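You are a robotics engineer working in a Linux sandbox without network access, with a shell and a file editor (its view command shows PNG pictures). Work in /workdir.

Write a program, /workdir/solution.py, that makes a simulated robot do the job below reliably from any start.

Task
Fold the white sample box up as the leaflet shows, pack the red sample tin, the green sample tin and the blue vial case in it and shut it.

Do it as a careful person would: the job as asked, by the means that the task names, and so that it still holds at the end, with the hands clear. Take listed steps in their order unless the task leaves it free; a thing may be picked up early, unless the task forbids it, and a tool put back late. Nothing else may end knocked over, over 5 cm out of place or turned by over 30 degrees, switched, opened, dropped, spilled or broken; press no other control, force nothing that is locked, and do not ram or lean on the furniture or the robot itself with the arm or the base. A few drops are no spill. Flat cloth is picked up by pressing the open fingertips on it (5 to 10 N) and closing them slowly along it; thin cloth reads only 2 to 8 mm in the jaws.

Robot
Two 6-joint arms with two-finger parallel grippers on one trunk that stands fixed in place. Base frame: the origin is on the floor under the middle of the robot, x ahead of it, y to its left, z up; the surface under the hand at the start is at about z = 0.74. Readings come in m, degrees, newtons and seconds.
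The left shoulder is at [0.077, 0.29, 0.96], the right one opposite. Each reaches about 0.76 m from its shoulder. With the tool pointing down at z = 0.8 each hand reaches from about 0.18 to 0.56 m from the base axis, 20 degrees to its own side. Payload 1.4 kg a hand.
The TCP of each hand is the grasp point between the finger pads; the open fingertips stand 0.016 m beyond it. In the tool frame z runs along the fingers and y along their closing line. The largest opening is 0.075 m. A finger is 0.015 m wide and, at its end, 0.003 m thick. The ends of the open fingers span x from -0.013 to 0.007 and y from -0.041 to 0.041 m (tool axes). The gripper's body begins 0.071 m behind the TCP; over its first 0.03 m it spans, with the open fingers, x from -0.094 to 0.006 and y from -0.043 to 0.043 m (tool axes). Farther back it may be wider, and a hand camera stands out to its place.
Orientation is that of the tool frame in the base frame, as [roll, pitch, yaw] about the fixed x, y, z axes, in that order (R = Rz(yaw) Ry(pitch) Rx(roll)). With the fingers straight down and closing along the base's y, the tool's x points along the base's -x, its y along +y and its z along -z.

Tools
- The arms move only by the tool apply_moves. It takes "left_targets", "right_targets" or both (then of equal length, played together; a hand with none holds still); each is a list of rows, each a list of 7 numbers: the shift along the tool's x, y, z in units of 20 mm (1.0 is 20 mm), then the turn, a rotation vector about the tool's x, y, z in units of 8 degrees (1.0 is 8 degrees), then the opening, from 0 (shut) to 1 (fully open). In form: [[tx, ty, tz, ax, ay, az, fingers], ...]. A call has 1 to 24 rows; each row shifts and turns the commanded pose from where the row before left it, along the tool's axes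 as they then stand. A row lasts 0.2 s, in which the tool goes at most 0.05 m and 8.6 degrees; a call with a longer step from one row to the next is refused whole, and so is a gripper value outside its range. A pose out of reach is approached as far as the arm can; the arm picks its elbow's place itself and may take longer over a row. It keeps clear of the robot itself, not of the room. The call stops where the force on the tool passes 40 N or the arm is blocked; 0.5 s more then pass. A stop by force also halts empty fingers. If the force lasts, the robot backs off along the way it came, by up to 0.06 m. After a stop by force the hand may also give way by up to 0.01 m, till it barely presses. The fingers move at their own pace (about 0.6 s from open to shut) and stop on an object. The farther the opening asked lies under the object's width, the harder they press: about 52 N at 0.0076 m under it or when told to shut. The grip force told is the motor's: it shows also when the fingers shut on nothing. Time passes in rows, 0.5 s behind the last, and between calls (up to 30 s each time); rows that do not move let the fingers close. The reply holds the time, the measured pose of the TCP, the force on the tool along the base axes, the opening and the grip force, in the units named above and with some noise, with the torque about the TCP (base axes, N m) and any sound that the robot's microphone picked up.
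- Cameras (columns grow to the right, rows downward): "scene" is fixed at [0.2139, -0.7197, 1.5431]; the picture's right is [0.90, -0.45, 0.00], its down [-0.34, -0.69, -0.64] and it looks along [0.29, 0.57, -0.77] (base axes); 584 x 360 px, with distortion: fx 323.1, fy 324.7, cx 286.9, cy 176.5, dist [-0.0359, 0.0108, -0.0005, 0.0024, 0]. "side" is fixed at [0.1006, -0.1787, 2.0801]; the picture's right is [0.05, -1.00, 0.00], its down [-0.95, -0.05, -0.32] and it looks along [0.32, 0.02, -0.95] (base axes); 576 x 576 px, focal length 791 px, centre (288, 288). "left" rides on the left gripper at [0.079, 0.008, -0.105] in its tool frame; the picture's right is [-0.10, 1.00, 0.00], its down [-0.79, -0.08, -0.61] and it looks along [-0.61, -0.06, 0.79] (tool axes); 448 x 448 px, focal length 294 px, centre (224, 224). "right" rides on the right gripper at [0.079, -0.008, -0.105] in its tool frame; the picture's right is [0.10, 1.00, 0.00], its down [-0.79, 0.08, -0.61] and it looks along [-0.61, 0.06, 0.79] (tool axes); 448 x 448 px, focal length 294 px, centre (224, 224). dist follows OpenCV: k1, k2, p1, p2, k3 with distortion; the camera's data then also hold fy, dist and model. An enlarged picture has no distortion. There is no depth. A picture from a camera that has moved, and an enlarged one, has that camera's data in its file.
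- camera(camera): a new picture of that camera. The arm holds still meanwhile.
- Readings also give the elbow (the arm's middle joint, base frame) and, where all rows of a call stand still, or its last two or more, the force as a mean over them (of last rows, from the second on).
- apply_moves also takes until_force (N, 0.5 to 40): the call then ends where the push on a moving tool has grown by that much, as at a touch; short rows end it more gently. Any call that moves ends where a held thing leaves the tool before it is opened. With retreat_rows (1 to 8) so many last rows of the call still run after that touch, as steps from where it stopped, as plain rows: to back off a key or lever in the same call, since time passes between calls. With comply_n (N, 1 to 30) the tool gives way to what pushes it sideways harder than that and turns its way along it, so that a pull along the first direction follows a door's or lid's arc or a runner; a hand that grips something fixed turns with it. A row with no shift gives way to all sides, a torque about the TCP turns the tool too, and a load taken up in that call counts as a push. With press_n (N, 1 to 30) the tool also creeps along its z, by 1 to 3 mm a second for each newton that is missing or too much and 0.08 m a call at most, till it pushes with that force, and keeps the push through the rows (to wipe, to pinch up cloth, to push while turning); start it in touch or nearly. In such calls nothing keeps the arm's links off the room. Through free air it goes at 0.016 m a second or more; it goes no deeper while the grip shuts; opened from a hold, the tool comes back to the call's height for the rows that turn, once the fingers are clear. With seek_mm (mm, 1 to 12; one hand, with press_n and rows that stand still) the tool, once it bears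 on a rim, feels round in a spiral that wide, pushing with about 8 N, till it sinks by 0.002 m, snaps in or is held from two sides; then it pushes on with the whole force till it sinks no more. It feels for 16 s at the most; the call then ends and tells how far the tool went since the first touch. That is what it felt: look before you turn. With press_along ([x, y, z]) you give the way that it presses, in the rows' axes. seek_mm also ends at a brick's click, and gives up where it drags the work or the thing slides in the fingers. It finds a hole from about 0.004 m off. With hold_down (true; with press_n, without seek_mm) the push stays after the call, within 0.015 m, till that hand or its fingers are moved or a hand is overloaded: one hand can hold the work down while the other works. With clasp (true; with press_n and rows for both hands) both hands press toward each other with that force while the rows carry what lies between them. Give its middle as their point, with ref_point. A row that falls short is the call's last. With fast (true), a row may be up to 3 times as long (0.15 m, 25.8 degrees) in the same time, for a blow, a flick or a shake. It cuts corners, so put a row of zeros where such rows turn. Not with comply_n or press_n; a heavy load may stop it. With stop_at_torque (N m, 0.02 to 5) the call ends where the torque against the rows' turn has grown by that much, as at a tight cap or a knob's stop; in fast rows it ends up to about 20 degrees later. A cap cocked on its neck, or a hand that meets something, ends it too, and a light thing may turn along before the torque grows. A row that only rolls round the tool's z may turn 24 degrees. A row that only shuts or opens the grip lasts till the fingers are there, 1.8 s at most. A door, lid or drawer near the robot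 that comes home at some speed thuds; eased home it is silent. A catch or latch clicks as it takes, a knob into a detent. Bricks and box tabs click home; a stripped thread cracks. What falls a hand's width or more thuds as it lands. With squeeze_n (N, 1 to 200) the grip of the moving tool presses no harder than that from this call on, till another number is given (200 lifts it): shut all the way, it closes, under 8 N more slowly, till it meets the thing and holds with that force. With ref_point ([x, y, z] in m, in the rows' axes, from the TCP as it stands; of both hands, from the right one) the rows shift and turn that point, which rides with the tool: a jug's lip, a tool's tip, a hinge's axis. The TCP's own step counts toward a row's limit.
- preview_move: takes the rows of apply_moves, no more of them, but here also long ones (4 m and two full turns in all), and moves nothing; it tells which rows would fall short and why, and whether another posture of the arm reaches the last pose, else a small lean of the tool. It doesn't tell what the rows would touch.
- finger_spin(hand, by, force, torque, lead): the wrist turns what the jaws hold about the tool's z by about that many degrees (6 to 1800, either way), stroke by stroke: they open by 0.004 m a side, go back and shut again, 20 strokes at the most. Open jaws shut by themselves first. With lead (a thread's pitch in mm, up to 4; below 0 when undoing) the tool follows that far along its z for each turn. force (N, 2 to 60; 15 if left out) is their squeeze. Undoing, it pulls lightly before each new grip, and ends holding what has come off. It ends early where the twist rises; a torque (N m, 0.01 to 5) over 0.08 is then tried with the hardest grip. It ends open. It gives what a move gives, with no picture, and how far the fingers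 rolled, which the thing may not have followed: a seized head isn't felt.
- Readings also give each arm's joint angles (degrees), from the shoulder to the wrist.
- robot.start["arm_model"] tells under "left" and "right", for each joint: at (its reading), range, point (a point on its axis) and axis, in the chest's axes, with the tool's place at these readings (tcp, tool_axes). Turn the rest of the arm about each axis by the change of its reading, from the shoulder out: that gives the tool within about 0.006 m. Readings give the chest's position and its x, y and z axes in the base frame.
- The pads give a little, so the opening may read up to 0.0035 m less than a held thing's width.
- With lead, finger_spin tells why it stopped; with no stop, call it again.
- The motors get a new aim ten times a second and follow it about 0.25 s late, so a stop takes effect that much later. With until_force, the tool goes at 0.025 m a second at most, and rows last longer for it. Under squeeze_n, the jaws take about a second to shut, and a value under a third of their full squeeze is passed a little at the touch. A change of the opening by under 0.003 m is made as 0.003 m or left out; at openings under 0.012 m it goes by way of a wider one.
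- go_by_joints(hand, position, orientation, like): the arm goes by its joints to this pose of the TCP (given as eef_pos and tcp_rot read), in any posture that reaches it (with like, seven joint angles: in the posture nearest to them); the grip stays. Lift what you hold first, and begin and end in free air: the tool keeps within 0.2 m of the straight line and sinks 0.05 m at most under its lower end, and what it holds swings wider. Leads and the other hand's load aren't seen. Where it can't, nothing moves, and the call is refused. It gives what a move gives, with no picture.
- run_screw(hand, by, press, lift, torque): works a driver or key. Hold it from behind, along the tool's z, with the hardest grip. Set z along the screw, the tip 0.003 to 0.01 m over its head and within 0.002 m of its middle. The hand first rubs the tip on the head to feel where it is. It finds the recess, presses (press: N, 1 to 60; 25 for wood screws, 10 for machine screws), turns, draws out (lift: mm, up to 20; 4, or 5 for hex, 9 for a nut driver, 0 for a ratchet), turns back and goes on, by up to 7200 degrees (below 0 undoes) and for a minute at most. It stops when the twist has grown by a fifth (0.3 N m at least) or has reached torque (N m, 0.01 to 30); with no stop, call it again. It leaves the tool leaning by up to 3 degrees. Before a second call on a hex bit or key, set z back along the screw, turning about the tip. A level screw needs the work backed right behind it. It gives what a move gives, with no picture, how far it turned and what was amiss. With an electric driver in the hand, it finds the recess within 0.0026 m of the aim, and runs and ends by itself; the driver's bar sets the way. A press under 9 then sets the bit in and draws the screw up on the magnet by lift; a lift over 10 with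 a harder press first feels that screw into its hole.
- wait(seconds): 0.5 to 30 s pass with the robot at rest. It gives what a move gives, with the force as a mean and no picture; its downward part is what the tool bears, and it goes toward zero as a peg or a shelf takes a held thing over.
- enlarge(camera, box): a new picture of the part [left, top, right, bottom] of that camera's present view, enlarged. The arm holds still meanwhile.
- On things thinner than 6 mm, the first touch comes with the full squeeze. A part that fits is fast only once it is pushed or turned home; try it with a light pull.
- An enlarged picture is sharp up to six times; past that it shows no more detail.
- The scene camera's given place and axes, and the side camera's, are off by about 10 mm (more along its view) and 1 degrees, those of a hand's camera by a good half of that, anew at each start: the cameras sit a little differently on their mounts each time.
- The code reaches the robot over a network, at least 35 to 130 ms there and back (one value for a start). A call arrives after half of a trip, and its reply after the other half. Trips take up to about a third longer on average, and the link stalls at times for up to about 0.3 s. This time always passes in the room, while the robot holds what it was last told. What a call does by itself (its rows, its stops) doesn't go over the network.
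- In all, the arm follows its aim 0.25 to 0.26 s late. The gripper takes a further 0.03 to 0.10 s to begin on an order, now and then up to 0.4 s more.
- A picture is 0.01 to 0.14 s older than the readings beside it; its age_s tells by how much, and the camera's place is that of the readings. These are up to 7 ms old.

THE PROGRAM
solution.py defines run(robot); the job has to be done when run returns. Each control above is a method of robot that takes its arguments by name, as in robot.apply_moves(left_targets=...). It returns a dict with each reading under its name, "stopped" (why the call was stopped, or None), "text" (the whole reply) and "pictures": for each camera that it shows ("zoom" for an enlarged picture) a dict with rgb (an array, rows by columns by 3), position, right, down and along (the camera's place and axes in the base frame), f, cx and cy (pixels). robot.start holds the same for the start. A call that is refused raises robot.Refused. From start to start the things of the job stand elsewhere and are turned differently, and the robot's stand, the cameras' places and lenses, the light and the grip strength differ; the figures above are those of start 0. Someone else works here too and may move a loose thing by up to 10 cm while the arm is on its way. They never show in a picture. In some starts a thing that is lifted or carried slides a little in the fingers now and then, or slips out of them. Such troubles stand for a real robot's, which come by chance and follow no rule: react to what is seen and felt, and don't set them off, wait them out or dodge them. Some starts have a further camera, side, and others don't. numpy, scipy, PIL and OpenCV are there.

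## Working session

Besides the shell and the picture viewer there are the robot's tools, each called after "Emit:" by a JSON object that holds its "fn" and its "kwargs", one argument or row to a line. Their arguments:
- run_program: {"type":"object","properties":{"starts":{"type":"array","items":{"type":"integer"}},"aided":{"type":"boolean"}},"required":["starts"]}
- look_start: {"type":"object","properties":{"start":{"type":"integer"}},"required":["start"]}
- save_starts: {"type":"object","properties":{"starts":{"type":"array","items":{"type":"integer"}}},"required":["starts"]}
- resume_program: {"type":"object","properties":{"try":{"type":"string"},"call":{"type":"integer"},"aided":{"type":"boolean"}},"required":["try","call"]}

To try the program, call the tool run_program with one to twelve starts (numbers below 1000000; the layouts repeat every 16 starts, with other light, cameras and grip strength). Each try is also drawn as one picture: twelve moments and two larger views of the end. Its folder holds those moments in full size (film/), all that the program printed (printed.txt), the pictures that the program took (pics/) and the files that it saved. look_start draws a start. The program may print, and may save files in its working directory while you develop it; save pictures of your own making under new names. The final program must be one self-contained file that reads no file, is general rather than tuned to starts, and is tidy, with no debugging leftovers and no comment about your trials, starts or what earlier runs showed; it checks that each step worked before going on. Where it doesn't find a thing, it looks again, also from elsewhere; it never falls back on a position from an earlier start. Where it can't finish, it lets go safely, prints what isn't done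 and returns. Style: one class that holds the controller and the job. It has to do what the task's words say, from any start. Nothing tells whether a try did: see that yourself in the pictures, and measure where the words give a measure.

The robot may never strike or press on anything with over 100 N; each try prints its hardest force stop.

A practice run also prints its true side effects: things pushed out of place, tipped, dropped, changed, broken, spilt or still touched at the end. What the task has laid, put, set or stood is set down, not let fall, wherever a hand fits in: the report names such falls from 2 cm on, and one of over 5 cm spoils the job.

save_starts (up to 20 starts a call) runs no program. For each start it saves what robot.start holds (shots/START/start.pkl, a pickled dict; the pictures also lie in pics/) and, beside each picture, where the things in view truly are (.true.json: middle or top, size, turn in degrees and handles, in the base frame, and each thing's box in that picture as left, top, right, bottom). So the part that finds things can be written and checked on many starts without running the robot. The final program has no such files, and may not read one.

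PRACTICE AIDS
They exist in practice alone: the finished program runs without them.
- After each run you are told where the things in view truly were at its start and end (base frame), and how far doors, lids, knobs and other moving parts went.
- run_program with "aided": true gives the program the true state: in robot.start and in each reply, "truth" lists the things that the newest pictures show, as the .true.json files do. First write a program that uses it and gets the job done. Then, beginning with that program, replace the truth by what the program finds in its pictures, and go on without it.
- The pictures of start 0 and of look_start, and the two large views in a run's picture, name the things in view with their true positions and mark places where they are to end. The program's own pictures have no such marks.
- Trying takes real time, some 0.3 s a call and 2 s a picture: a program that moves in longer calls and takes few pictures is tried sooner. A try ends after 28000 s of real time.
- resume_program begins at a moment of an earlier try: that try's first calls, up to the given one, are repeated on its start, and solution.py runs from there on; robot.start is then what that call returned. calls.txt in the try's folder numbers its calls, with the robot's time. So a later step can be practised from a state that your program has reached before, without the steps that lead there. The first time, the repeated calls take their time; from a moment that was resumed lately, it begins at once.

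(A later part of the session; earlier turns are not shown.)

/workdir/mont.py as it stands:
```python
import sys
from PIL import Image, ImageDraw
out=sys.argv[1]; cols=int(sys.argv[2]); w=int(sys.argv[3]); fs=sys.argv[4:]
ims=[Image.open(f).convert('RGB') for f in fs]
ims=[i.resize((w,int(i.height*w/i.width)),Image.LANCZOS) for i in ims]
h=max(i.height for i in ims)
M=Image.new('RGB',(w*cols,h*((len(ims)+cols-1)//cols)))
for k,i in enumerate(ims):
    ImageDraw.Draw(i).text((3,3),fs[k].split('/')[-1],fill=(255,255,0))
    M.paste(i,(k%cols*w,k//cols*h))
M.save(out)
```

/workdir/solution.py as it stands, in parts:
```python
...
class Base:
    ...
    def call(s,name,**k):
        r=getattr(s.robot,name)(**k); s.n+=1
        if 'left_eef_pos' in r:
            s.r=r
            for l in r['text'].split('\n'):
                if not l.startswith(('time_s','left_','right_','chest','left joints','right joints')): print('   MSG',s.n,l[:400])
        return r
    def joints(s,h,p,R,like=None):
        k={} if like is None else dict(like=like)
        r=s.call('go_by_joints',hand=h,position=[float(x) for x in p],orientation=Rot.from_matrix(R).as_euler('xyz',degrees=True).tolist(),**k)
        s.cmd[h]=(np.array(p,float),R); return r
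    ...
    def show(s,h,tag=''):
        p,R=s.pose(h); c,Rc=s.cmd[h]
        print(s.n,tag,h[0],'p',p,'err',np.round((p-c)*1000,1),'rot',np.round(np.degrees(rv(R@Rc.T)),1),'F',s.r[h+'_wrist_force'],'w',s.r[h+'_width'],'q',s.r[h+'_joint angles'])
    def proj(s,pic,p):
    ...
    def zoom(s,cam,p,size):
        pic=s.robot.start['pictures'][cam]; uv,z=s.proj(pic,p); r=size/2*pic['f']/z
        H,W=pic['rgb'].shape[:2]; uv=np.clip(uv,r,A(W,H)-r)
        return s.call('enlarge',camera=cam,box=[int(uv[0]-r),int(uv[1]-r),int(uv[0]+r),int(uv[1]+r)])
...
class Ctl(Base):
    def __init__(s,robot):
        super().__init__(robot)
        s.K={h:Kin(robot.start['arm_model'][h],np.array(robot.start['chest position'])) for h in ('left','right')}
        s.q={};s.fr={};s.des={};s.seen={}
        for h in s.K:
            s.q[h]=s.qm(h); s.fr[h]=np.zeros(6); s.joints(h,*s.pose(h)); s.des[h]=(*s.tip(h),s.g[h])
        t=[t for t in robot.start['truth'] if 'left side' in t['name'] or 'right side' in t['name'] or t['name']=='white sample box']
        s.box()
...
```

```bash
mkdir -p /workdir/src /workdir/old; cd /workdir; mv e[1-7].py old/; cat > src/a_geom.py <<'E'
"""Folds the sample box, packs the two tins and the vial case in it and shuts it.

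All work is planned in the box's frame, in millimetres and degrees: X across the box (away from
the robot), Y toward the front wall, Z up from the table. The arms' readings are several degrees
off, so each hand is calibrated on the way by fitting a model of the box to its camera's pictures.
"""
from types import SimpleNamespace as Record

import cv2
import numpy as np
from scipy.ndimage import map_coordinates
from scipy.spatial.transform import Rotation

LEFT, RIGHT = 'left', 'right'


def vec(*values):
    return np.array(values, float)


def rot(vector):
    """Matrix of a rotation vector in degrees."""
    return cv2.Rodrigues(np.radians(np.array(vector, float)))[0]


def rotvec(matrix):
    """Rotation vector of a matrix, in degrees."""
    return np.degrees(Rotation.from_matrix(matrix).as_rotvec())


def rx(angle):
    return rot((angle, 0, 0))


def ry(angle):
    return rot((0, angle, 0))


def rz(angle):
    return rot((0, 0, angle))


def sin(angle):
    return np.sin(np.radians(angle))


def cos(angle):
    return np.cos(np.radians(angle))


def norm(vector):
    return float(np.linalg.norm(vector))


# ---------------------------------------------------------------- the arms

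JOINTS = [0, 1, 3, 4, 5, 6]                     # the third of the seven readings is no joint
DEAD_BAND = vec(.33, 1.1, .75, .62, .65, .65)   # lag of each joint by friction, degrees
TIP = vec(0, 0, 16)                             # the fingers' end, from the TCP
FULL_OPENING = 75.
DOWN = np.diag([-1., 1, -1])


def tool(yaw=0, lean=0, toward=0):
    """Tool turned by yaw about the vertical, its fingers leant to point toward an azimuth."""
    return rz(toward) @ ry(-lean) @ rz(yaw - toward) @ DOWN


def make_chain(model, chest):
    axes = np.array(model['axis'])[JOINTS]
    return Record(at=np.array(model['at'])[JOINTS], range=np.array(model['range'])[JOINTS].T,
                  points=(np.array(model['point'])[JOINTS] + chest) * 1000,
                  axes=axes / np.linalg.norm(axes, axis=1)[:, None],
                  tcp=(np.array(model['tcp']) + chest) * 1000,
                  turn=Rotation.from_matrix(np.array(model['tool_axes']).T).as_matrix())


def forward(chain, q):
    """TCP, tool axes, Jacobian (mm and degrees per degree) and the joints' places."""
    turn, shift, points, axes = np.eye(3), np.zeros(3), np.zeros((6, 3)), np.zeros((6, 3))
    for i, angle in enumerate(q - chain.at):
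        points[i], axes[i] = turn @ chain.points[i] + shift, turn @ chain.axes[i]
        turn = turn @ rot(chain.axes[i] * angle)
        shift = points[i] - turn @ chain.points[i]
    tcp = turn @ chain.tcp + shift
    return tcp, turn @ chain.turn, np.vstack([np.radians(np.cross(axes, tcp - points)).T, axes.T]), points


def inverse(chain, tcp, turn, q, slack=0):
    """Joint angles near q for a pose, and by how many millimetres they miss it."""
    weight = vec(1, 1, 1, 3, 3, 3)
    for _ in range(40):
        place, axes, jacobian, _ = forward(chain, q)
        error = np.r_[tcp - place, rotvec(turn @ axes.T)] * weight
        if np.abs(error).max() < .01:
            break
        jacobian = jacobian * weight[:, None]
        step = np.linalg.solve(jacobian.T @ jacobian + .02 * np.eye(6), jacobian.T @ error)
        q = np.clip(q + step * min(1, 10 / np.abs(step).max()), chain.range[0] - slack, chain.range[1] + slack)
    return q, norm(error)


def gravity_torques(chain, q):
    """Rough weight torque on each joint (N m); the joints' flex and play follow it."""
    tcp, turn, jacobian, points = forward(chain, q)
    masses = [(1, 1.3, points[1:3].mean(0)), (2, 1., points[2:4].mean(0)), (3, .45, points[3:5].mean(0)),
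              (4, .4, points[5]), (5, .6, tcp + turn @ vec(-40, 0, -90))]
    return np.array([sum(np.cross(place - points[j], vec(0, 0, -.00981 * mass)) @ jacobian[3:, j]
                         for link, mass, place in masses if link >= j) for j in range(6)])


# ---------------------------------------------------------------- the box

CARD = 3.


def mirrored(half):
    return half + [(-x, y) for x, y in half[::-1]]


def make_panels():
    """Each panel of the flat blank: parent, hinge point, hinge axis, outline, the outline's creases."""
    panels = {
        'base': (None, (0, 0), (1, 0), mirrored([(86.5, -81.6), (86.5, 81.6)]), (0, 1, 2, 3)),
        'front': ('base', (0, 81.6), (1, 0), mirrored([(86.4, 81.6), (87.9, 86.5), (87.9, 130.6)]), (0, 2, 4, 5)),
        'top': ('front', (0, 130.6), (1, 0), mirrored([(83.5, 130.6), (83.5, 137.5)]), (1, 3)),
        'inner': ('top', (0, 137.5), (1, 0), mirrored([(83.5, 137.5), (80.6, 183.9), (65.1, 183.9), (63.1, 186.9),
                                                       (32.2, 186.9), (30, 183.9)]), (2, 4, 6, 8, 11)),
        'back': ('base', (0, -81.6), (-1, 0), mirrored([(86.3, -130.6), (86.3, -81.6)]), (1, 3)),
        'lid': ('back', (0, -130.6), (-1, 0), mirrored([(82.3, -283.2), (82.3, -130.6)]), (0, 1, 2, 3)),
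        'flap': ('lid', (0, -283.2), (-1, 0), mirrored([(65, -323.3), (76.9, -283.2)]), (1,))}
    pairs = {
        'side': ('base', (86.5, 0), (0, -1), [(86.5, -78.2), (135.8, -78.2), (135.8, 78.2), (86.5, 78.2)], (0, 2, 3)),
        'front ear': ('side', (0, 78.2), (1, 0),
                      [(90, 78.2), (133.7, 78.2), (133.7, 117.8), (123.5, 137.8), (90, 137.8)], (0,)),
        'back ear': ('side', (0, -78.2), (-1, 0),
                     [(90, -78.2), (90, -134.3), (123.4, -134.3), (133.7, -114.5), (133.7, -78.2)], (4,)),
        'wing': ('lid', (82.3, 0), (0, -1), [(82.3, -137.4), (82.3, -276.4), (122.9, -260.2), (122.9, -182),
                                             (114.7, -165.4), (106.6, -152.9), (97.3, -143.2), (89.6, -138.4)], (0,))}
    for name, (parent, hinge, axis, outline, creases) in pairs.items():
        for sign, which in ((1, 'far '), (-1, 'near ')):
            panels[which + name] = (which + parent if parent == 'side' else parent, (sign * hinge[0], hinge[1]),
                                    (axis[0], sign * axis[1]), [(sign * x, y) for x, y in outline], creases)
    return panels


PANELS = make_panels()
NAMES = list(PANELS)
SLOTS = [[(s * 29.6, 72.5), (s * 65.8, 72.5), (s * 65.8, 77), (s * 29.6, 77)] for s in (1, -1)]
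HULLS = {name: cv2.convexHull(np.array(panel[3], np.float32))[:, 0].astype(float) for name, panel in PANELS.items()}


def panel_frames(folds):
    """For each panel the turn and shift that take its flat coordinates to the box's."""
    frames = {'base': (np.eye(3), np.zeros(3))}
    for name in NAMES[1:]:
        parent, hinge, axis = PANELS[name][:3]
        turn, shift = frames[parent]
        hinge, fold = vec(*hinge, CARD / 2), rot(vec(*axis, 0) * folds.get(name, 0))
        frames[name] = turn @ fold, shift + turn @ (hinge - fold @ hinge)
    return frames


def winding(outline):
    edges = np.roll(outline, -1, 0) - outline
    return edges, np.sign(np.sum(outline[:, 0] * edges[:, 1] - outline[:, 1] * edges[:, 0]))


def make_samples(gap=4.):
    """Points on the cut edges: panel, x, y, tangent, normal into the card."""
    samples = []
    for k, name in enumerate(NAMES):
        loops = [(*PANELS[name][3:], 1)] + [(slot, (), -1) for slot in SLOTS if name == 'base']
        for outline, creases, sense in loops:
            outline = np.array(outline, float)
            edges, sign = winding(outline)
            for i, edge in enumerate(edges):
                count, along = max(1, round(norm(edge) / gap)), edge / norm(edge)
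                samples += [(k, *(outline[i] + edge * (j + .5) / count), *along, *(along[::-1] * (-1, 1) * sign * sense))
                            for j in range(count) if i not in creases]
    return np.array(samples)


SAMPLES = make_samples()


def inside(hull, points):
    edges, sign = winding(hull)
    offsets = points[:, None] - hull
    return (sign * (edges[:, 0] * offsets[..., 1] - edges[:, 1] * offsets[..., 0]) > 0).all(1)
E
cat > src/b_vision.py <<'E'


# ---------------------------------------------------------------- pictures

def make_view(picture):
    rgb = np.asarray(picture['rgb'])
    gray = cv2.GaussianBlur(rgb.astype(np.float32).mean(2), (0, 0), .7)
    white = np.percentile(gray, 96)
    dark = cv2.morphologyEx((gray < .33 * white).astype(np.uint8), cv2.MORPH_OPEN, np.ones((9, 9), np.uint8))
    return Record(rgb=rgb, gray=gray, white=white, dark=cv2.dilate(dark, np.ones((7, 7), np.uint8)),
                  size=vec(*gray.shape[::-1]), eye=np.array(picture['position']) * 1000,
                  turn=Rotation.from_matrix(np.array([picture[k] for k in ('right', 'down', 'along')]).T).as_matrix(),
                  focal=vec(picture['f'], picture.get('fy', picture['f'])),
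                  centre=vec(picture['cx'], picture['cy']) - .5, dist=picture.get('dist'))


def project(view, points):
    """Pixels of points that are given in the camera's frame."""
    flat = points[..., :2] / np.maximum(points[..., 2:], 1)
    if view.dist is not None:
        k1, k2, p1, p2, k3 = view.dist
        x, y = flat[..., 0], flat[..., 1]
        r = np.minimum(x * x + y * y, 2)
        scale = 1 + r * (k1 + r * (k2 + r * k3))
        flat = np.stack([x * scale + 2 * p1 * x * y + p2 * (r + 2 * x * x),
                         y * scale + p1 * (r + 2 * y * y) + 2 * p2 * x * y], -1)
    return flat * view.focal + view.centre


def sample(image, pixels, order=1):
    return map_coordinates(image, [pixels[..., 1], pixels[..., 0]], order=order, mode='nearest')


def find_eye(view, mount, opening):
    """The hand camera's true place in the tool's frame, from where it sees the open fingertips."""
    tips = vec((4.5, -opening / 2 - 2, 15), (4.5, opening / 2 + 2, 15))
    expected = project(view, (tips - mount.eye) @ mount.turn)
    across = (expected[1] - expected[0]) / norm(expected[1] - expected[0])
    down, grid, rays = vec(-across[1], across[0]), np.arange(-45, 45, .25), []
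    for pixel in expected:
        patch = sample(view.rgb.astype(np.float32).mean(2),
                       pixel + grid[None, :, None] * across + grid[:, None, None] * down, 3)
        dark, light = np.percentile(patch[-80:], 8), np.median(patch[:200])
        count, labels, stats, _ = cv2.connectedComponentsWithStats((patch < (dark + light) / 2).astype(np.uint8))
        fingers = [i for i in range(1, count) if stats[i, 1] > 0 and stats[i, 1] + stats[i, 3] == len(grid)]
        if not fingers or light < 2.2 * dark:
            return None
        finger = max(fingers, key=lambda i: stats[i, 4])
        top = stats[finger, 1]
        column = np.nonzero(labels[top:top + 4] == finger)[1].mean()
        ray = mount.turn @ np.r_[(pixel + (grid[0] + column / 4) * across + grid[top] * down - view.centre) / view.focal, 1]
        rays.append(np.eye(3) - np.outer(ray, ray) / (ray @ ray))
    eye = np.linalg.solve(sum(rays), sum(ray @ tip for ray, tip in zip(rays, tips)))
    return eye if norm(rays[0] @ (eye - tips[0])) < .9 and norm(eye - mount.eye) < 24 else None


def edge_points(frames, eye, index, face=None):
    """Edge samples on the card's face that looks at the eye: points, tangents, inward normals, face, face normals."""
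    samples = SAMPLES[index]
    panel = samples[:, 0].astype(int)
    turns, shifts = (np.array([frames[name][i] for name in NAMES])[panel] for i in (0, 1))
    points, tangents, inward = (turns[..., 0] * samples[:, i, None] + turns[..., 1] * samples[:, i + 1, None]
                                for i in (1, 3, 5))
    normals = turns[..., 2]
    points = points + shifts + CARD / 2 * normals
    if face is None:
        face = np.sign(((eye - points) * normals).sum(1))
    return points + CARD / 2 * face[:, None] * normals, tangents, inward, face, normals


def hidden(frames, eye, points, owner):
    covered = np.zeros(len(points), bool)
    for k, name in enumerate(NAMES):
        turn, shift = frames[name]
        origin, local = (eye - shift) @ turn - (0, 0, CARD / 2), (points - shift) @ turn - (0, 0, CARD / 2)
        behind = np.flatnonzero((local[:, 2] * origin[2] < 0) & (owner != k))
        local = local[behind]
        crossing = local + (origin - local) * (local[:, 2] / (local[:, 2] - origin[2]))[:, None]
        covered[behind[inside(HULLS[name], crossing[:, :2])]] = True
    return covered


def match_edges(view, frames, turn, eye, reach):
    """Finds the picture's edge beside each edge sample that a camera (turn, eye in the box's frame) should see."""
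    index = np.arange(len(SAMPLES))
    points, tangents, inward, face, normals = edge_points(frames, eye, index)
    local, rays = (points - eye) @ turn, eye - points
    pixels = project(view, local)
    shown = ((local[:, 2] > 30) & (pixels > 3).all(1) & (pixels < view.size - 4).all(1)
             & (np.abs((rays * normals).sum(1)) > .12 * np.linalg.norm(rays, axis=1)))
    shown[shown] = ~hidden(frames, eye, points[shown], SAMPLES[shown, 0])
    index, tangents, inward, face, pixels, local = (a[shown] for a in (index, tangents, inward, face, pixels, local))
    along = project(view, local + tangents @ turn) - pixels
    along /= np.linalg.norm(along, axis=1)[:, None] + 1e-9
    outward = along[:, ::-1] * (1, -1)
    outward *= -np.sign(((project(view, local + inward @ turn) - pixels) * outward).sum(1))[:, None]
    steps = np.arange(-reach - 3, reach + 3.1)
    line = pixels[:, None] + steps[:, None] * outward[:, None]
    profile = sum(sample(view.gray, line + side * along[:, None]) for side in (-1.5, 0, 1.5)) / 3 / view.white
    fall = profile[:, :-2] - profile[:, 2:]
    middle, line, steps = fall[:, 2:-2], line[:, 3:-3], steps[3:-3]
    peaks = ((middle >= fall[:, 1:-3]) & (middle > fall[:, 3:-1]) & (middle > .05) & (profile[:, :-6] > .45)
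             & (sample(view.dark, line, 0) == 0) & (line > 2).all(2) & (line < view.size - 3).all(2))
    score = np.where(peaks, np.minimum(middle, .15) * np.exp(-.7 * (steps / reach) ** 2), 0)
    rows, best = np.arange(len(index)), score.argmax(1)
    before, peak, after = (fall[rows, best + i] for i in (1, 2, 3))
    offset = steps[best] + np.clip(.5 * (before - after) / np.minimum(before - 2 * peak + after, -1e-6), -.5, .5)
    hit = score[rows, best] > 0
    return Record(index=index[hit], face=face[hit], normal=outward[hit], pixels=(pixels + offset[:, None] * outward)[hit],
                  shown=index[sample(view.dark, pixels, 0) == 0], expected=pixels)


def fit_edges(view, model, size, reaches, guess=None):
    """Fits model(x) = (folds, camera turn, eye) to a picture; x has a standard normal prior."""
    x = np.zeros(size) if guess is None else guess
    for reach in reaches:
        folds, turn, eye = model(x)
        found = match_edges(view, panel_frames(folds), turn, eye, reach)

        def misfit(at):
            folds, turn, eye = model(at)
            points = edge_points(panel_frames(folds), eye, found.index, found.face)[0]
            return ((project(view, (points - eye) @ turn) - found.pixels) * found.normal).sum(1)

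        error, step = misfit(x), np.zeros(size)
        jacobian = np.array([(misfit(x + nudge * 1e-3) - error) * 1e3 for nudge in np.eye(size)]).T
        for scale in np.geomspace(reach, max(reach / 5, .7), 6):
            weight = 1 / (1 + ((error + jacobian @ step) / scale) ** 2) ** 2 / max(1.5, reach / 2) ** 2
            information = jacobian.T @ (jacobian * weight[:, None]) + np.eye(size)
            step = -np.linalg.solve(information, jacobian.T @ (weight * error) + x)
        x = x + step
    fitting = found.index[np.abs(error + jacobian @ step) < 1.2]
    return Record(x=x, cov=np.linalg.inv(information), fitting=fitting, shown=found.shown, found=found,
                  score=len(fitting) - 1.5 * x @ x)
E
cat > src/c_ctl.py <<'E'


# ---------------------------------------------------------------- the controller and the job

# Each arm's error in the joints, true less read, as five terms a joint: zero offset, flex, drag by friction,
# play, and a rest that fades with the posture. The estimate holds the box's x, y, z and yaw before them.
ERROR_MEAN = np.r_[np.zeros(12), np.full(6, -.12), np.zeros(12)]
ERROR_SPREAD = np.r_[1.5, 2.5, 3, 3, 2.5, 2, .01, .08, .2, .8, .7, .1, np.full(6, .07),
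                     .01, .01, .01, .3, .5, .7, .2, .15, .2, .3, .35, .3]
USUAL_TORQUES = vec(0, 10.5, 4.8, .3, 0, 0)


class Unfinished(Exception):
    """The job can't go on."""


class BoxJob:
    def __init__(self, robot):
        self.robot, self.state = robot, robot.start
        self.mean = np.r_[0, 0, 740, 0, ERROR_MEAN, ERROR_MEAN]
        self.cov = np.diag(np.r_[15, 15, 3, 2, ERROR_SPREAD, ERROR_SPREAD] ** 2)
        self.folds = {name: 0. for name in NAMES[1:]}
        self.arms = {}
        for k, hand in enumerate((LEFT, RIGHT)):
            chain = make_chain(robot.start['arm_model'][hand], vec(*robot.start['chest position']))
            self.arms[hand] = Record(chain=chain, terms=slice(4 + 30 * k, 34 + 30 * k), drag=np.zeros(6),
                                     seen_at=chain.at, mount=None, eye=None, opening=FULL_OPENING)
            self.take_over(hand)

    # ------------------------------------------------------------ readings

    def call(self, control, **arguments):
        reply = getattr(self.robot, control)(**arguments)
        if 'left_eef_pos' in reply:
            self.state = reply
        return reply

    def read_pose(self, hand):
        return (vec(*self.state[hand + '_eef_pos']) * 1000,
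                Rotation.from_euler('xyz', self.state[hand + '_tcp_rot'], degrees=True).as_matrix())

    def read_joints(self, hand):
        return inverse(self.arms[hand].chain, *self.read_pose(hand), vec(*self.state[hand + '_joint angles'])[JOINTS], 5)[0]

    def error_terms(self, arm, q):
        """The matrix that takes an arm's part of the estimate to its joints' errors at the angles q."""
        torques = gravity_torques(arm.chain, q)
        terms = np.ones(6), torques - USUAL_TORQUES, arm.drag, np.tanh(torques / .05), np.full(6, self.likeness(arm, q))
        return np.hstack([np.diag(term) for term in terms])

    @staticmethod
    def likeness(arm, q):
        return np.exp(-norm((q - arm.seen_at) * (1, 1, 1, 1, 1, .4)) / 60)

    def box_frame(self, mean=None):
        mean = self.mean if mean is None else mean
        return mean[:3], rz(mean[3])

    def to_box(self, place, turn):
        origin, axes = self.box_frame()
        return (place - origin) @ axes, axes.T @ turn

    def to_base(self, place, turn):
        origin, axes = self.box_frame()
        return origin + axes @ place, axes @ turn

    def true_pose(self, hand, q=None):
        """Where the fingers' end is taken to be, in the base frame."""
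        arm = self.arms[hand]
        q = self.read_joints(hand) if q is None else q
        tcp, turn = forward(arm.chain, q + self.error_terms(arm, q) @ self.mean[arm.terms])[:2]
        return tcp + turn @ TIP, turn

    def tip(self, hand):
        """Where the fingers' end is taken to be, in the box's frame."""
        return self.to_box(*self.true_pose(hand))

    # ------------------------------------------------------------ motion

    def take_over(self, hand):
        """Sets the robot's commanded pose to a known one: that which the hand has now, in free air."""
        arm = self.arms[hand]
        arm.command, arm.q = self.read_pose(hand), self.read_joints(hand)
        self.call('go_by_joints', hand=hand, position=(arm.command[0] / 1000).tolist(),
                  orientation=self.state[hand + '_tcp_rot'], like=self.state[hand + '_joint angles'])
        arm.drag = np.zeros(6)

    def aim(self, hand):
        """The pose that the hand was last sent to, in the box's frame, and its opening."""
        arm = self.arms[hand]
        return (*self.to_box(*self.true_pose(hand, arm.q)), arm.opening)

    def command_for(self, arm, place, turn):
        """The pose to command so that the fingers' end truly comes to a pose in the box's frame."""
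        place, turn = self.to_base(place, turn)
        error = self.error_terms(arm, arm.q) @ self.mean[arm.terms]
        q, miss = inverse(arm.chain, place - turn @ TIP, turn, arm.q + error, 8)
        q = q - self.error_terms(arm, q - error) @ self.mean[arm.terms]
        if miss > 3 or (q < arm.chain.range[0] - 1).any() or (q > arm.chain.range[1] + 1).any():
            raise Unfinished(f'a pose is out of reach {np.round(q)} {miss:.0f}')
        change = q - arm.q
        arm.drag, arm.q = np.clip(arm.drag + np.sign(change) * np.maximum(np.abs(change) - .02, 0) / .08, -1, 1), q
        return forward(arm.chain, np.clip(q + DEAD_BAND * arm.drag, *arm.chain.range))[:2]

    def move(self, paths, step=25, swing=6, rest=0, **options):
        """Takes each hand through its stations (place, turn, opening; None keeps one); both pass theirs together."""
        last = {hand: self.aim(hand) for hand in paths}
        rows = {hand: [] for hand in paths}
        for k in range(max(map(len, paths.values()))):
            legs = {}
            for hand, path in paths.items():
                station = path[k] if k < len(path) else ()
                station = (*(station if isinstance(station, tuple) else (station,)), None, None, None)
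                goal = [old if new is None else new for old, new in zip(last[hand], station)]
                legs[hand], last[hand] = (last[hand], goal, rotvec(last[hand][1].T @ goal[1])), goal
            count = max(int(max(norm(goal[0] - start[0]) / step, norm(turn) / swing) - .02) + 1
                        for start, goal, turn in legs.values())
            for part in np.arange(1, count + 1) / count:
                poses = {hand: self.command_for(self.arms[hand], start[0] + (goal[0] - start[0]) * part,
                                                start[1] @ rot(turn * part))
                         for hand, (start, goal, turn) in legs.items()}
                self.add_rows(rows, poses, {hand: last[hand][2] for hand in paths})
        for _ in range(rest):
            self.add_rows(rows, {hand: self.arms[hand].command for hand in paths}, {hand: last[hand][2] for hand in paths})
        for first in range(0, len(next(iter(rows.values()))), 24):
            reply = self.call('apply_moves', **{hand + '_targets': rows[hand][first:first + 24] for hand in rows}, **options)
            trouble = reply['stopped'] or next((f'{key}: {reply[key]}' for key in reply if 'out of reach' in key), None)
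            if trouble:
                raise Unfinished(f'a move was cut short ({trouble})')

    def add_rows(self, rows, poses, openings):
        """Appends to each hand's rows as many as the longest way to these commanded poses needs."""
        ways = {hand: (place - self.arms[hand].command[0], rotvec(self.arms[hand].command[1].T @ turn))
                for hand, (place, turn) in poses.items()}
        count = max(int(max(norm(shift) / 49, norm(turn) / 8.5)) + 1 for shift, turn in ways.values())
        for hand, (shift, turn) in ways.items():
            arm = self.arms[hand]
            for k in range(count):
                axes = arm.command[1] @ rot(turn * k / count)
                rows[hand].append([*(shift @ axes / count / 20).tolist(), *(turn / count / 8).tolist(),
                                   float(np.clip(openings[hand] / FULL_OPENING, 0, 1))])
            arm.command, arm.opening = poses[hand], openings[hand]

    # ------------------------------------------------------------ calibration

    def loosen_box(self, shift, turn):
        """Tells the estimate that the box may have moved by about so much."""
        self.cov[:4, :4] += np.diag(vec(shift, shift, 0, turn) ** 2)

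    def snap(self, hand):
        """A picture of a hand's camera, and the joint angles that the readings gave for it."""
        arm = self.arms[hand]
        view = make_view(self.call('camera', camera=hand)['pictures'][hand])
        if arm.mount is None:
            tcp, turn = self.read_pose(hand)
            arm.mount = Record(eye=(view.eye - tcp) @ turn, turn=turn.T @ view.turn)
        if arm.eye is None and self.state[hand + '_width'] > .07:
            arm.eye = find_eye(view, arm.mount, self.state[hand + '_width'] * 1000)
        turn = view.turn @ arm.mount.turn.T
        return view, inverse(arm.chain, view.eye - turn @ arm.mount.eye, turn, self.read_joints(hand), 5)[0]

    def look(self, hand, loose=None):
        """Fits the box to a hand's picture, and so mends the estimate and the loose folds (name: spread)."""
        arm, loose = self.arms[hand], loose or {}
        view, q = self.snap(hand)
        if arm.eye is None:
            return None
        rest, kept = np.arange(arm.terms.stop - 6, arm.terms.stop), self.likeness(arm, q) * .9
        self.mean[rest] *= kept
        self.cov[rest] *= kept
        self.cov[:, rest] *= kept
        self.cov[rest, rest] += (1 - kept ** 2) * ERROR_SPREAD[-6:] ** 2
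        arm.seen_at = q
        terms = self.error_terms(arm, q)
        tcp, turn, jacobian, _ = forward(arm.chain, q + terms @ self.mean[arm.terms])
        origin = self.mean[:3]
        # How the tool's pose about its TCP, as seen from the box, changes with the estimate.
        effect = np.zeros((6, len(self.mean)))
        effect[:, arm.terms], effect[:3, :3] = jacobian @ terms, -np.eye(3)
        effect[:, 3] = -np.r_[np.radians(np.cross((0, 0, 1), tcp - origin)), 0, 0, 1]
        spread = effect @ self.cov @ effect.T + np.diag(vec(.3, .3, .3, .1, .1, .1) ** 2)
        root = np.linalg.cholesky(spread)

        def model(x):
            change = root @ x[:6]
            axes = rot(change[3:]) @ turn
            eye, camera = self.to_box(tcp + change[:3] + axes @ arm.eye, axes @ arm.mount.turn)
            return {**self.folds, **{name: self.folds[name] + loose[name] * v for name, v in zip(loose, x[6:])}}, camera, eye

        doubt = 2.5 * np.sqrt(np.trace(spread[:3, :3])) + 5 * np.sqrt(np.trace(spread[3:, 3:]))
        reaches = [r for r in (70, 50, 30, 20, 14, 8) if r < doubt + 10]
        fit = max((fit_edges(view, model, 6 + len(loose), (*reaches[k:], 5, 3, 3)) for k in range(min(3, len(reaches)))),
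                  key=lambda result: result.score)
        fit.view, fit.model = view, model
        fit.good = len(fit.fitting) > max(25, .5 * len(fit.shown))
        if fit.good:
            gain = self.cov @ effect.T @ np.linalg.inv(root).T
            self.folds = model(fit.x)[0]
            self.mean = self.mean + gain @ fit.x[:6]
            self.cov = self.cov - gain @ (np.eye(6) - fit.cov[:6, :6]) @ gain.T
        return fit
E
cat > src/x_dbg.py <<'E'


np.set_printoptions(precision=1, suppress=True, linewidth=200)
TRUE_NAMES = {'right side': 'near side', 'left side': 'far side', 'right back ear': 'near back ear', 'left back ear': 'far back ear',
  'right front ear': 'near front ear', 'left front ear': 'far front ear', 'front wall': 'front', 'wall top': 'top', 'inner wall': 'inner',
  'back wall': 'back', 'lid': 'lid', 'right lid wing': 'near wing', 'left lid wing': 'far wing', 'lid flap': 'flap'}
def short(n): return ''.join(w[0] for w in n.split()) if ' ' in n else n
class Dbg(BoxJob):
    n = 0; truth = None
    def call(s, control, **k):
        r = BoxJob.call(s, control, **k); s.n += 1; s.truth = r.get('truth', s.truth)
        if 'left_eef_pos' in r:
            for l in r['text'].split('\n'):
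                if l.strip() and not l.startswith(('time_s', 'left_', 'right_', 'chest', 'left joints', 'right joints')): print('   MSG', s.n, l[:200])
        return r
    def tfolds(s):
        return {TRUE_NAMES.get(t['name'][17:], t['name'][17:]): t['now'] for t in s.truth or [] if 'now' in t and t['name'].startswith('white sample box')}
    def tbox(s):
        for t in s.truth or []:
            if t['name'] == 'white sample box': return vec(t['centre'][0]*1000, t['centre'][1]*1000, t['centre'][2]*1000-1.5, (t['yaw'] % 360)-180, t['tilt'])
    def from_truth(s):
        s.truth = s.truth or s.robot.start['truth']; b = s.tbox(); s.mean[[0, 1, 3]] = b[[0, 1, 3]]; s.folds.update(s.tfolds())
        s.cov[:4, :] = 0; s.cov[:, :4] = 0; s.cov[:4, :4] = np.diag(vec(1, 1, .5, .5)**2)
    def ang(s):
        b = s.tbox(); o = ' '.join(f'{short(k)}={v:.0f}' for k, v in sorted(s.tfolds().items()) if abs(v) > .7)
        return o + ('' if b is None else f' | d {b[:4]-s.mean[:4]} t{b[4]:.0f}'.replace('  ', ' '))
    def say(s, h, tag=''):
        p, R = s.tip(h); a = s.aim(h)
        print(s.n, tag, h[0], p, 'e', p-a[0], 'r', rotvec(R@a[1].T), 'F', vec(*s.state[h+'_wrist_force'])@s.box_frame()[1], 'w', round(s.state[h+'_width']*1000, 1), s.ang())
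    def look(s, h, loose=None, **k):
        p0, R0 = s.tip(h); f = BoxJob.look(s, h, loose, **k)
        if f is None: print(s.n, 'look', h, 'no eye'); return f
        p, R = s.tip(h)
        print(s.n, 'look', h[0], 'ok' if f.good else 'BAD', len(f.fitting), '/', len(f.shown), 'dp', p-p0, 'dr', rotvec(R@R0.T), ' '.join(f'{short(k)}={s.folds[k]:.0f}' for k in loose or {}))
        im = cv2.resize(np.ascontiguousarray(f.view.rgb[..., ::-1]), None, fx=2, fy=2, interpolation=cv2.INTER_CUBIC)
        for pts, col, r in ((f.found.expected, (0, 0, 255), 6), (f.found.pixels, (0, 255, 0), 4)):
            for u in pts: cv2.circle(im, tuple(int(round(a)) for a in ((u+.5)*2-.5)*4), r, col, -1, cv2.LINE_AA, 2)
        cv2.imwrite(f'fit{s.n:03d}.jpg', im)
        return f
    def zoom(s, cam, p=(0, 0, 20), size=330):
        v = make_view(s.robot.start['pictures'][cam]) if not hasattr(s, 'v0') or cam not in s.v0 else s.v0[cam]
        s.v0 = {**getattr(s, 'v0', {}), cam: v}
        c = (s.to_base(vec(*p), np.eye(3))[0]-v.eye)@v.turn; uv = project(v, c); r = size/2*v.focal[0]/c[2]; uv = np.clip(uv, r, v.size-r)
        return s.call('enlarge', camera=cam, box=[int(uv[0]-r), int(uv[1]-r), int(uv[0]+r), int(uv[1]+r)])
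E
cat > mk.sh <<'E'
#!/bin/bash
# mk.sh exp.py : library + debug layer + experiment -> solution.py
cd /workdir; cat src/a_*.py src/b_*.py src/c_*.py $(ls src/d_*.py src/e_*.py 2>/dev/null) src/x_dbg.py $1 > solution.py; python3 -c "import ast;ast.parse(open('/workdir/solution.py').read())"
E
chmod +x mk.sh; mkdir -p exp; cat > exp/p1.py <<'E'


def run(robot):
    s = Dbg(robot); s.from_truth(); R = RIGHT; L = LEFT
    s.move({L: [(s.to_box(vec(300, 380, 950), DOWN))], R: [(vec(-20, -20, 80), tool(0))]}, rest=3)
    s.look(R); print('eye', s.arms[R].eye)
    s.move({R: [(vec(-40, -20, 70), tool(50))]}, rest=2); s.look(R)
    for sg in (-1, 1):
        def pose(th, d, w, press):
            "outer finger on the edge at fold angle th, inner finger d inside the crease"
            E = vec(sg*(86.5+49.3*cos(th)), 0, 49.3*sin(th)); I = vec(sg*(86.5-d), 0, 3)
            ph = np.degrees(np.arctan2(E[2]-I[2], abs(E[0]-I[0])))
            return ((E+I)/2-vec(0, 0, press), tool(90, ph, 90-90*sg), w)
        p, T, w = pose(0, 20, 75, 0); p = p+vec(sg*3, 0, 0)
        s.move({R: [(p+vec(0, 0, 60), tool(90), 75), (p+vec(0, 0, 25), T)]}, rest=2, squeeze_n=200); s.look(R, {'near side': 20} if sg > 0 else None)
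        s.move({R: [(p-vec(0, 0, 12), T)]}, step=10); s.say(R, 'down'); s.call('camera', camera=R)
        s.move({R: [(None, None, 63)]}, rest=2); s.say(R, 'close'); s.call('camera', camera=R)
        for th in (10, 25, 45, 60):
            s.move({R: [pose(th, 13, 0, 14)]}, swing=3, squeeze_n=4); s.say(R, f'th{th}')
            if th in (25, 60): s.call('camera', camera=R)
        s.zoom('scene')
        s.move({R: [(None, None, 75)]}, rest=2, squeeze_n=200); s.say(R, 'open')
        a = s.aim(R); s.move({R: [a[0]-a[1][:, 2]*70]}); s.say(R, 'up'); s.zoom('scene')
        s.call('wait', seconds=5); s.say(R, 'wait'); s.folds.update(s.tfolds()); s.loosen_box(8, 3)
        s.move({R: [(vec(0, 0, 100), tool(90))]}, rest=2); s.look(R, {'near side': 5, 'far side': 5})
E
./mk.sh exp/p1.py
```

```text
(no output)
```

Emit:
{"fn": "run_program", "kwargs": {
  "starts": [1],
  "aided": true
}}

```text
start 1: the program crashed; ended at 20 s after 16 calls; force stops 0; side effects: none; picture: runs/011_start1/film.png
truly, at the start (base frame, m): white sample box middle [0.413, -0.06, 0.741], turned -168.0 degrees; red sample tin middle [0.609, 0.261, 0.75], turned -163.0 degrees; white sample box inside top [0.413, -0.062, 0.743], turned -168.0 degrees; green sample tin middle [0.442, 0.226, 0.75], turned -116.0 degrees; blue vial case middle [0.313, 0.186, 0.75], turned -86.0 degrees; white sample box right side middle [0.304, -0.084, 0.741], turned to 0.0 degrees (shut 90.0, open 0.0); white sample box right back ear middle [0.327, -0.187, 0.741], turned to 0.0 degrees (shut 90.0, open 0.0); white sample box back wall middle [0.435, -0.164, 0.741], turned to -0.0 degrees (shut 90.0, open 0.0); white sample box right front ear middle [0.281, 0.021, 0.741],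 turned to -0.0 degrees (shut 90.0, open 0.0); white sample box inner wall middle [0.378, 0.098, 0.741], turned to 0.0 degrees (shut 90.0, open 0.0); white sample box front wall middle [0.39, 0.044, 0.741], turned to -0.0 degrees (shut 90.0, open 0.0); white sample box right lid wing middle [0.359, -0.287, 0.741], turned to 0.0 degrees (shut 90.0, open 0.0); white sample box wall top middle [0.384, 0.071, 0.741], turned to -0.0 degrees (shut 90.0, open 0.0); white sample box lid middle [0.457, -0.263, 0.741], turned to 0.0 degrees (shut 90.0, open 0.0); white sample box left side middle [0.521, -0.036, 0.741], turned to 0.0 degrees (shut 90.0, open 0.0); white sample box left back ear middle [0.544, -0.139, 0.741], turned to 0.0 degrees (shut 90.0, open 0.0)
truly, at the end (base frame, m): white sample box middle [0.407, -0.06, 0.741], turned -167.0 degrees; red sample tin middle [0.609, 0.261, 0.75], turned -163.0 degrees; white sample box inside top [0.407, -0.061, 0.743], turned -167.0 degrees; green sample tin middle [0.442, 0.226, 0.75], turned -116.0 degrees; blue vial case middle [0.313, 0.186, 0.75], turned -86.0 degrees; white sample box right side middle [0.298, -0.084, 0.742], turned to 0.0 degrees (shut 90.0, open 0.0); white sample box right back ear middle [0.322, -0.187, 0.742], turned to 0.0 degrees (shut 90.0, open 0.0); white sample box right front ear middle [0.274, 0.02, 0.742], turned to 0.0 degrees (shut 90.0, open 0.0); white sample box back wall middle [0.43, -0.163, 0.741], turned to 0.0 degrees (shut 90.0, open 0.0); white sample box front wall middle [0.383, 0.044, 0.742], turned to 0.0 degrees (shut 90.0, open 0.0); white sample box wall top middle [0.377, 0.071, 0.742], turned to -0.0 degrees (shut 90.0, open 0.0); white sample box inner wall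 middle [0.37, 0.098, 0.742], turned to -0.0 degrees (shut 90.0, open 0.0); white sample box left side middle [0.515, -0.035, 0.742], turned to 0.0 degrees (shut 90.0, open 0.0); white sample box right lid wing middle [0.355, -0.287, 0.742], turned to 0.0 degrees (shut 90.0, open 0.0); white sample box left back ear middle [0.539, -0.138, 0.742], turned to 0.0 degrees (shut 90.0, open 0.0); white sample box left front ear middle [0.491, 0.07, 0.742], turned to 0.0 degrees (shut 90.0, open 0.0)
truly, parts that move: white sample box right side turns from 90 (shut) to 0 (open) degrees: 0 at the start, 0 to 9.6 on the way, 0 at the end; white sample box right back ear turns from 90 (shut) to 0 (open) degrees: 0 at the start, 0 to 0 on the way, 0 at the end; white sample box back wall turns from 90 (shut) to 0 (open) degrees: -0 at the start, -0 to -0 on the way, 0 at the end; white sample box right front ear turns from 90 (shut) to 0 (open) degrees: -0 at the start, -0 to -0 on the way, 0 at the end; white sample box inner wall turns from 90 (shut) to 0 (open) degrees: 0 at the start, 0 to 0 on the way, -0 at the end; white sample box front wall turns from 90 (shut) to 0 (open) degrees: -0 at the start, -0 to -0 on the way, 0 at the end; white sample box right lid wing turns from 90 (shut) to 0 (open) degrees: 0 at the start, 0 to 0 on the way, 0 at the end; white sample box wall top turns from 90 (shut) to 0 (open) degrees: -0 at the start, -0 to -0 on the way, -0 at the end
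4 look r ok 173 / 173 dp [-2.7 -9.2 -0.4] dr [-0.9  3.4 -2.9] 
eye [  87.7  -11.6 -115.3]
6 look r ok 186 / 191 dp [-2.7 -4.2 -1.1] dr [-0.2  0.6 -0.2] 
8 look r ok 86 / 92 dp [ 0.4 -6.1 -1.4] dr [-0.8 -0.1 -0.2] 
9 down r [-108.2   -4.6   -0.9] e [-4.1 -4.6  9.6] r [-1.4  0.1 -0.7] F [-2.7 -2.6 12.6] w 74.8  | d [ 1.  0.1 -0.5 0.6] t0
11 close r [-106.2   -4.3   -0.8] e [-2.1 -4.3  9.7] r [-1.3 -0.2 -0.7] F [-2.  -2.3 12.5] w 63.5  | d [-2.  0.1 -0.5 1.6] t0
13 th10 r [-106.7   -3.6    2.6] e [-2.4 -3.6 10.8] r [-1.8 -0.1 -0.5] F [-4.7 -1.6  8.6] w 63.2 ns=10 | d [-2.  0.1 -0.5 1.6] t0
14 th25 r [-100.4   -1.4    4.3] e [ 1.9 -1.4  6.4] r [-0.3 -0.   0. ] F [-3.6 -1.4  3.4] w 30.7  | d [-4.  0.1 -0.5 1.6] t0
16 th45 r [-93.3   2.1   3.4] e [ 4.1  2.1 -1.6] r [ 0.3 -1.2  0.1] F [-6.3 -2.1  0.9] w 0.0  | d [-5.  0.1 -0.5 1.6] t0
Traceback (most recent call last):
  File "solution.py", line 588, in run
    s.move({R: [pose(th, 13, 0, 14)]}, swing=3, squeeze_n=4); s.say(R, f'th{th}')
    ~~~~~~^^^^^^^^^^^^^^^^^^^^^^^^^^^^^^^^^^^^^^^^^^^^^^^^^^
  File "solution.py", line 443, in move
    poses = {hand: self.command_for(self.arms[hand], start[0] + (goal[0] - start[0]) * part,
                   ~~~~~~~~~~~~~~~~^^^^^^^^^^^^^^^^^^^^^^^^^^^^^^^^^^^^^^^^^^^^^^^^^^^^^^^^^
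  File "solution.py", line 424, in command_for
    raise Unfinished(f'a pose is out of reach {np.round(q)} {miss:.0f}')
<run_path>.Unfinished: a pose is out of reach [ 40.  74.  50.  91.  73. -71.] 0
```

```bash
cd /workdir; d=runs/011_start1; ls $d $d/pics | tr '\n' ' '; python3 mont.py v/a.png 3 520 $d/fit*.jpg $d/pics/01*.png
```

```text
runs/011_start1: calls.txt film film.png fit004.jpg fit006.jpg fit008.jpg pics printed.txt solution.py  runs/011_start1/pics: 000_left.json 000_left.png 000_right.json 000_right.png 000_scene.json 000_scene.png 000_side.json 000_side.png 004_right.json 004_right.png 007_right.json 007_right.png 009_right.json 009_right.png 011_right.json 011_right.png 014_right.json 014_right.png 017_right.json 017_right.png 
```

View /workdir/v/a.png

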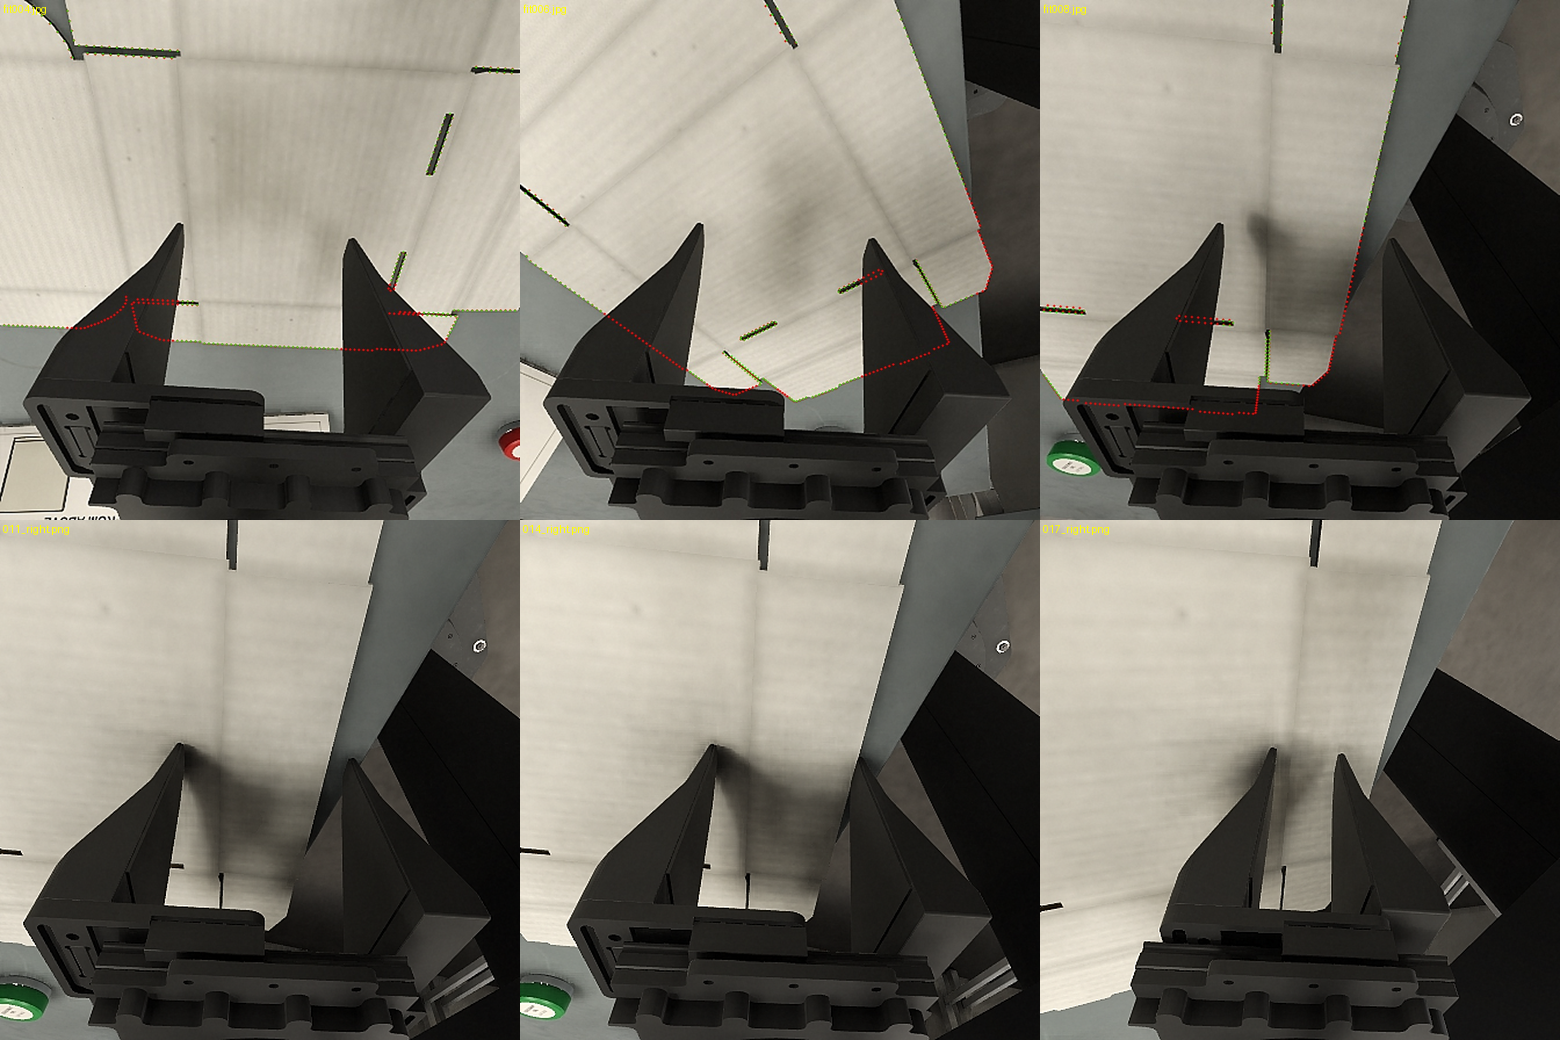

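```bash
cd /workdir; cat > exp/p2.py <<'E'


def run(robot):
    s = Dbg(robot); s.from_truth(); R = RIGHT; L = LEFT
    s.move({L: [(s.to_box(vec(300, 380, 950), DOWN))], R: [(vec(-20, -20, 80), tool(0))]}, rest=3)
    s.look(R)
    s.move({R: [(vec(-40, -20, 70), tool(50))]}, rest=2); s.look(R)
    sg = -1
    for sq, pr in ((8, 25), (15, 35), (25, 50)):
        def pose(th, d, w, press):
            E = vec(sg*(86.5+49.3*cos(th)), 0, 49.3*sin(th)); I = vec(sg*(86.5-d), 0, 3)
            ph = np.degrees(np.arctan2(E[2]-I[2], abs(E[0]-I[0])))
            return ((E+I)/2-vec(0, 0, press), tool(90, ph, 90-90*sg), w)
        p, T, w = pose(0, 22, 75, 0); p = p+vec(sg*1, 0, 0)
        s.move({R: [(p+vec(0, 0, 60), tool(90), 75), (p+vec(0, 0, 25), T)]}, rest=2, squeeze_n=200); s.look(R, {'near side': 3})
        s.move({R: [(p-vec(0, 0, pr), T)]}, step=10); s.say(R, 'down')
        s.move({R: [(None, None, 0)]}, rest=2, squeeze_n=sq); s.say(R, 'close')
        for th in (8, 16, 30, 48):
            s.move({R: [pose(th, 20, 0, pr)]}, swing=3); s.say(R, f'th{th}')
            if abs(s.tfolds()['near side']) < 2: break
        s.call('enlarge', camera=R, box=[130, 120, 370, 360])
        s.move({R: [(None, None, 75)]}, rest=2, squeeze_n=200); s.say(R, 'open')
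        a = s.aim(R); s.move({R: [a[0]-a[1][:, 2]*(70+pr)]}); s.say(R, 'up')
        s.from_truth()
        if s.folds['near side'] > 3:
            s.zoom('scene'); s.call('wait', seconds=5); s.say(R, 'wait'); break
E
./mk.sh exp/p2.py
```

```text
(no output)
```

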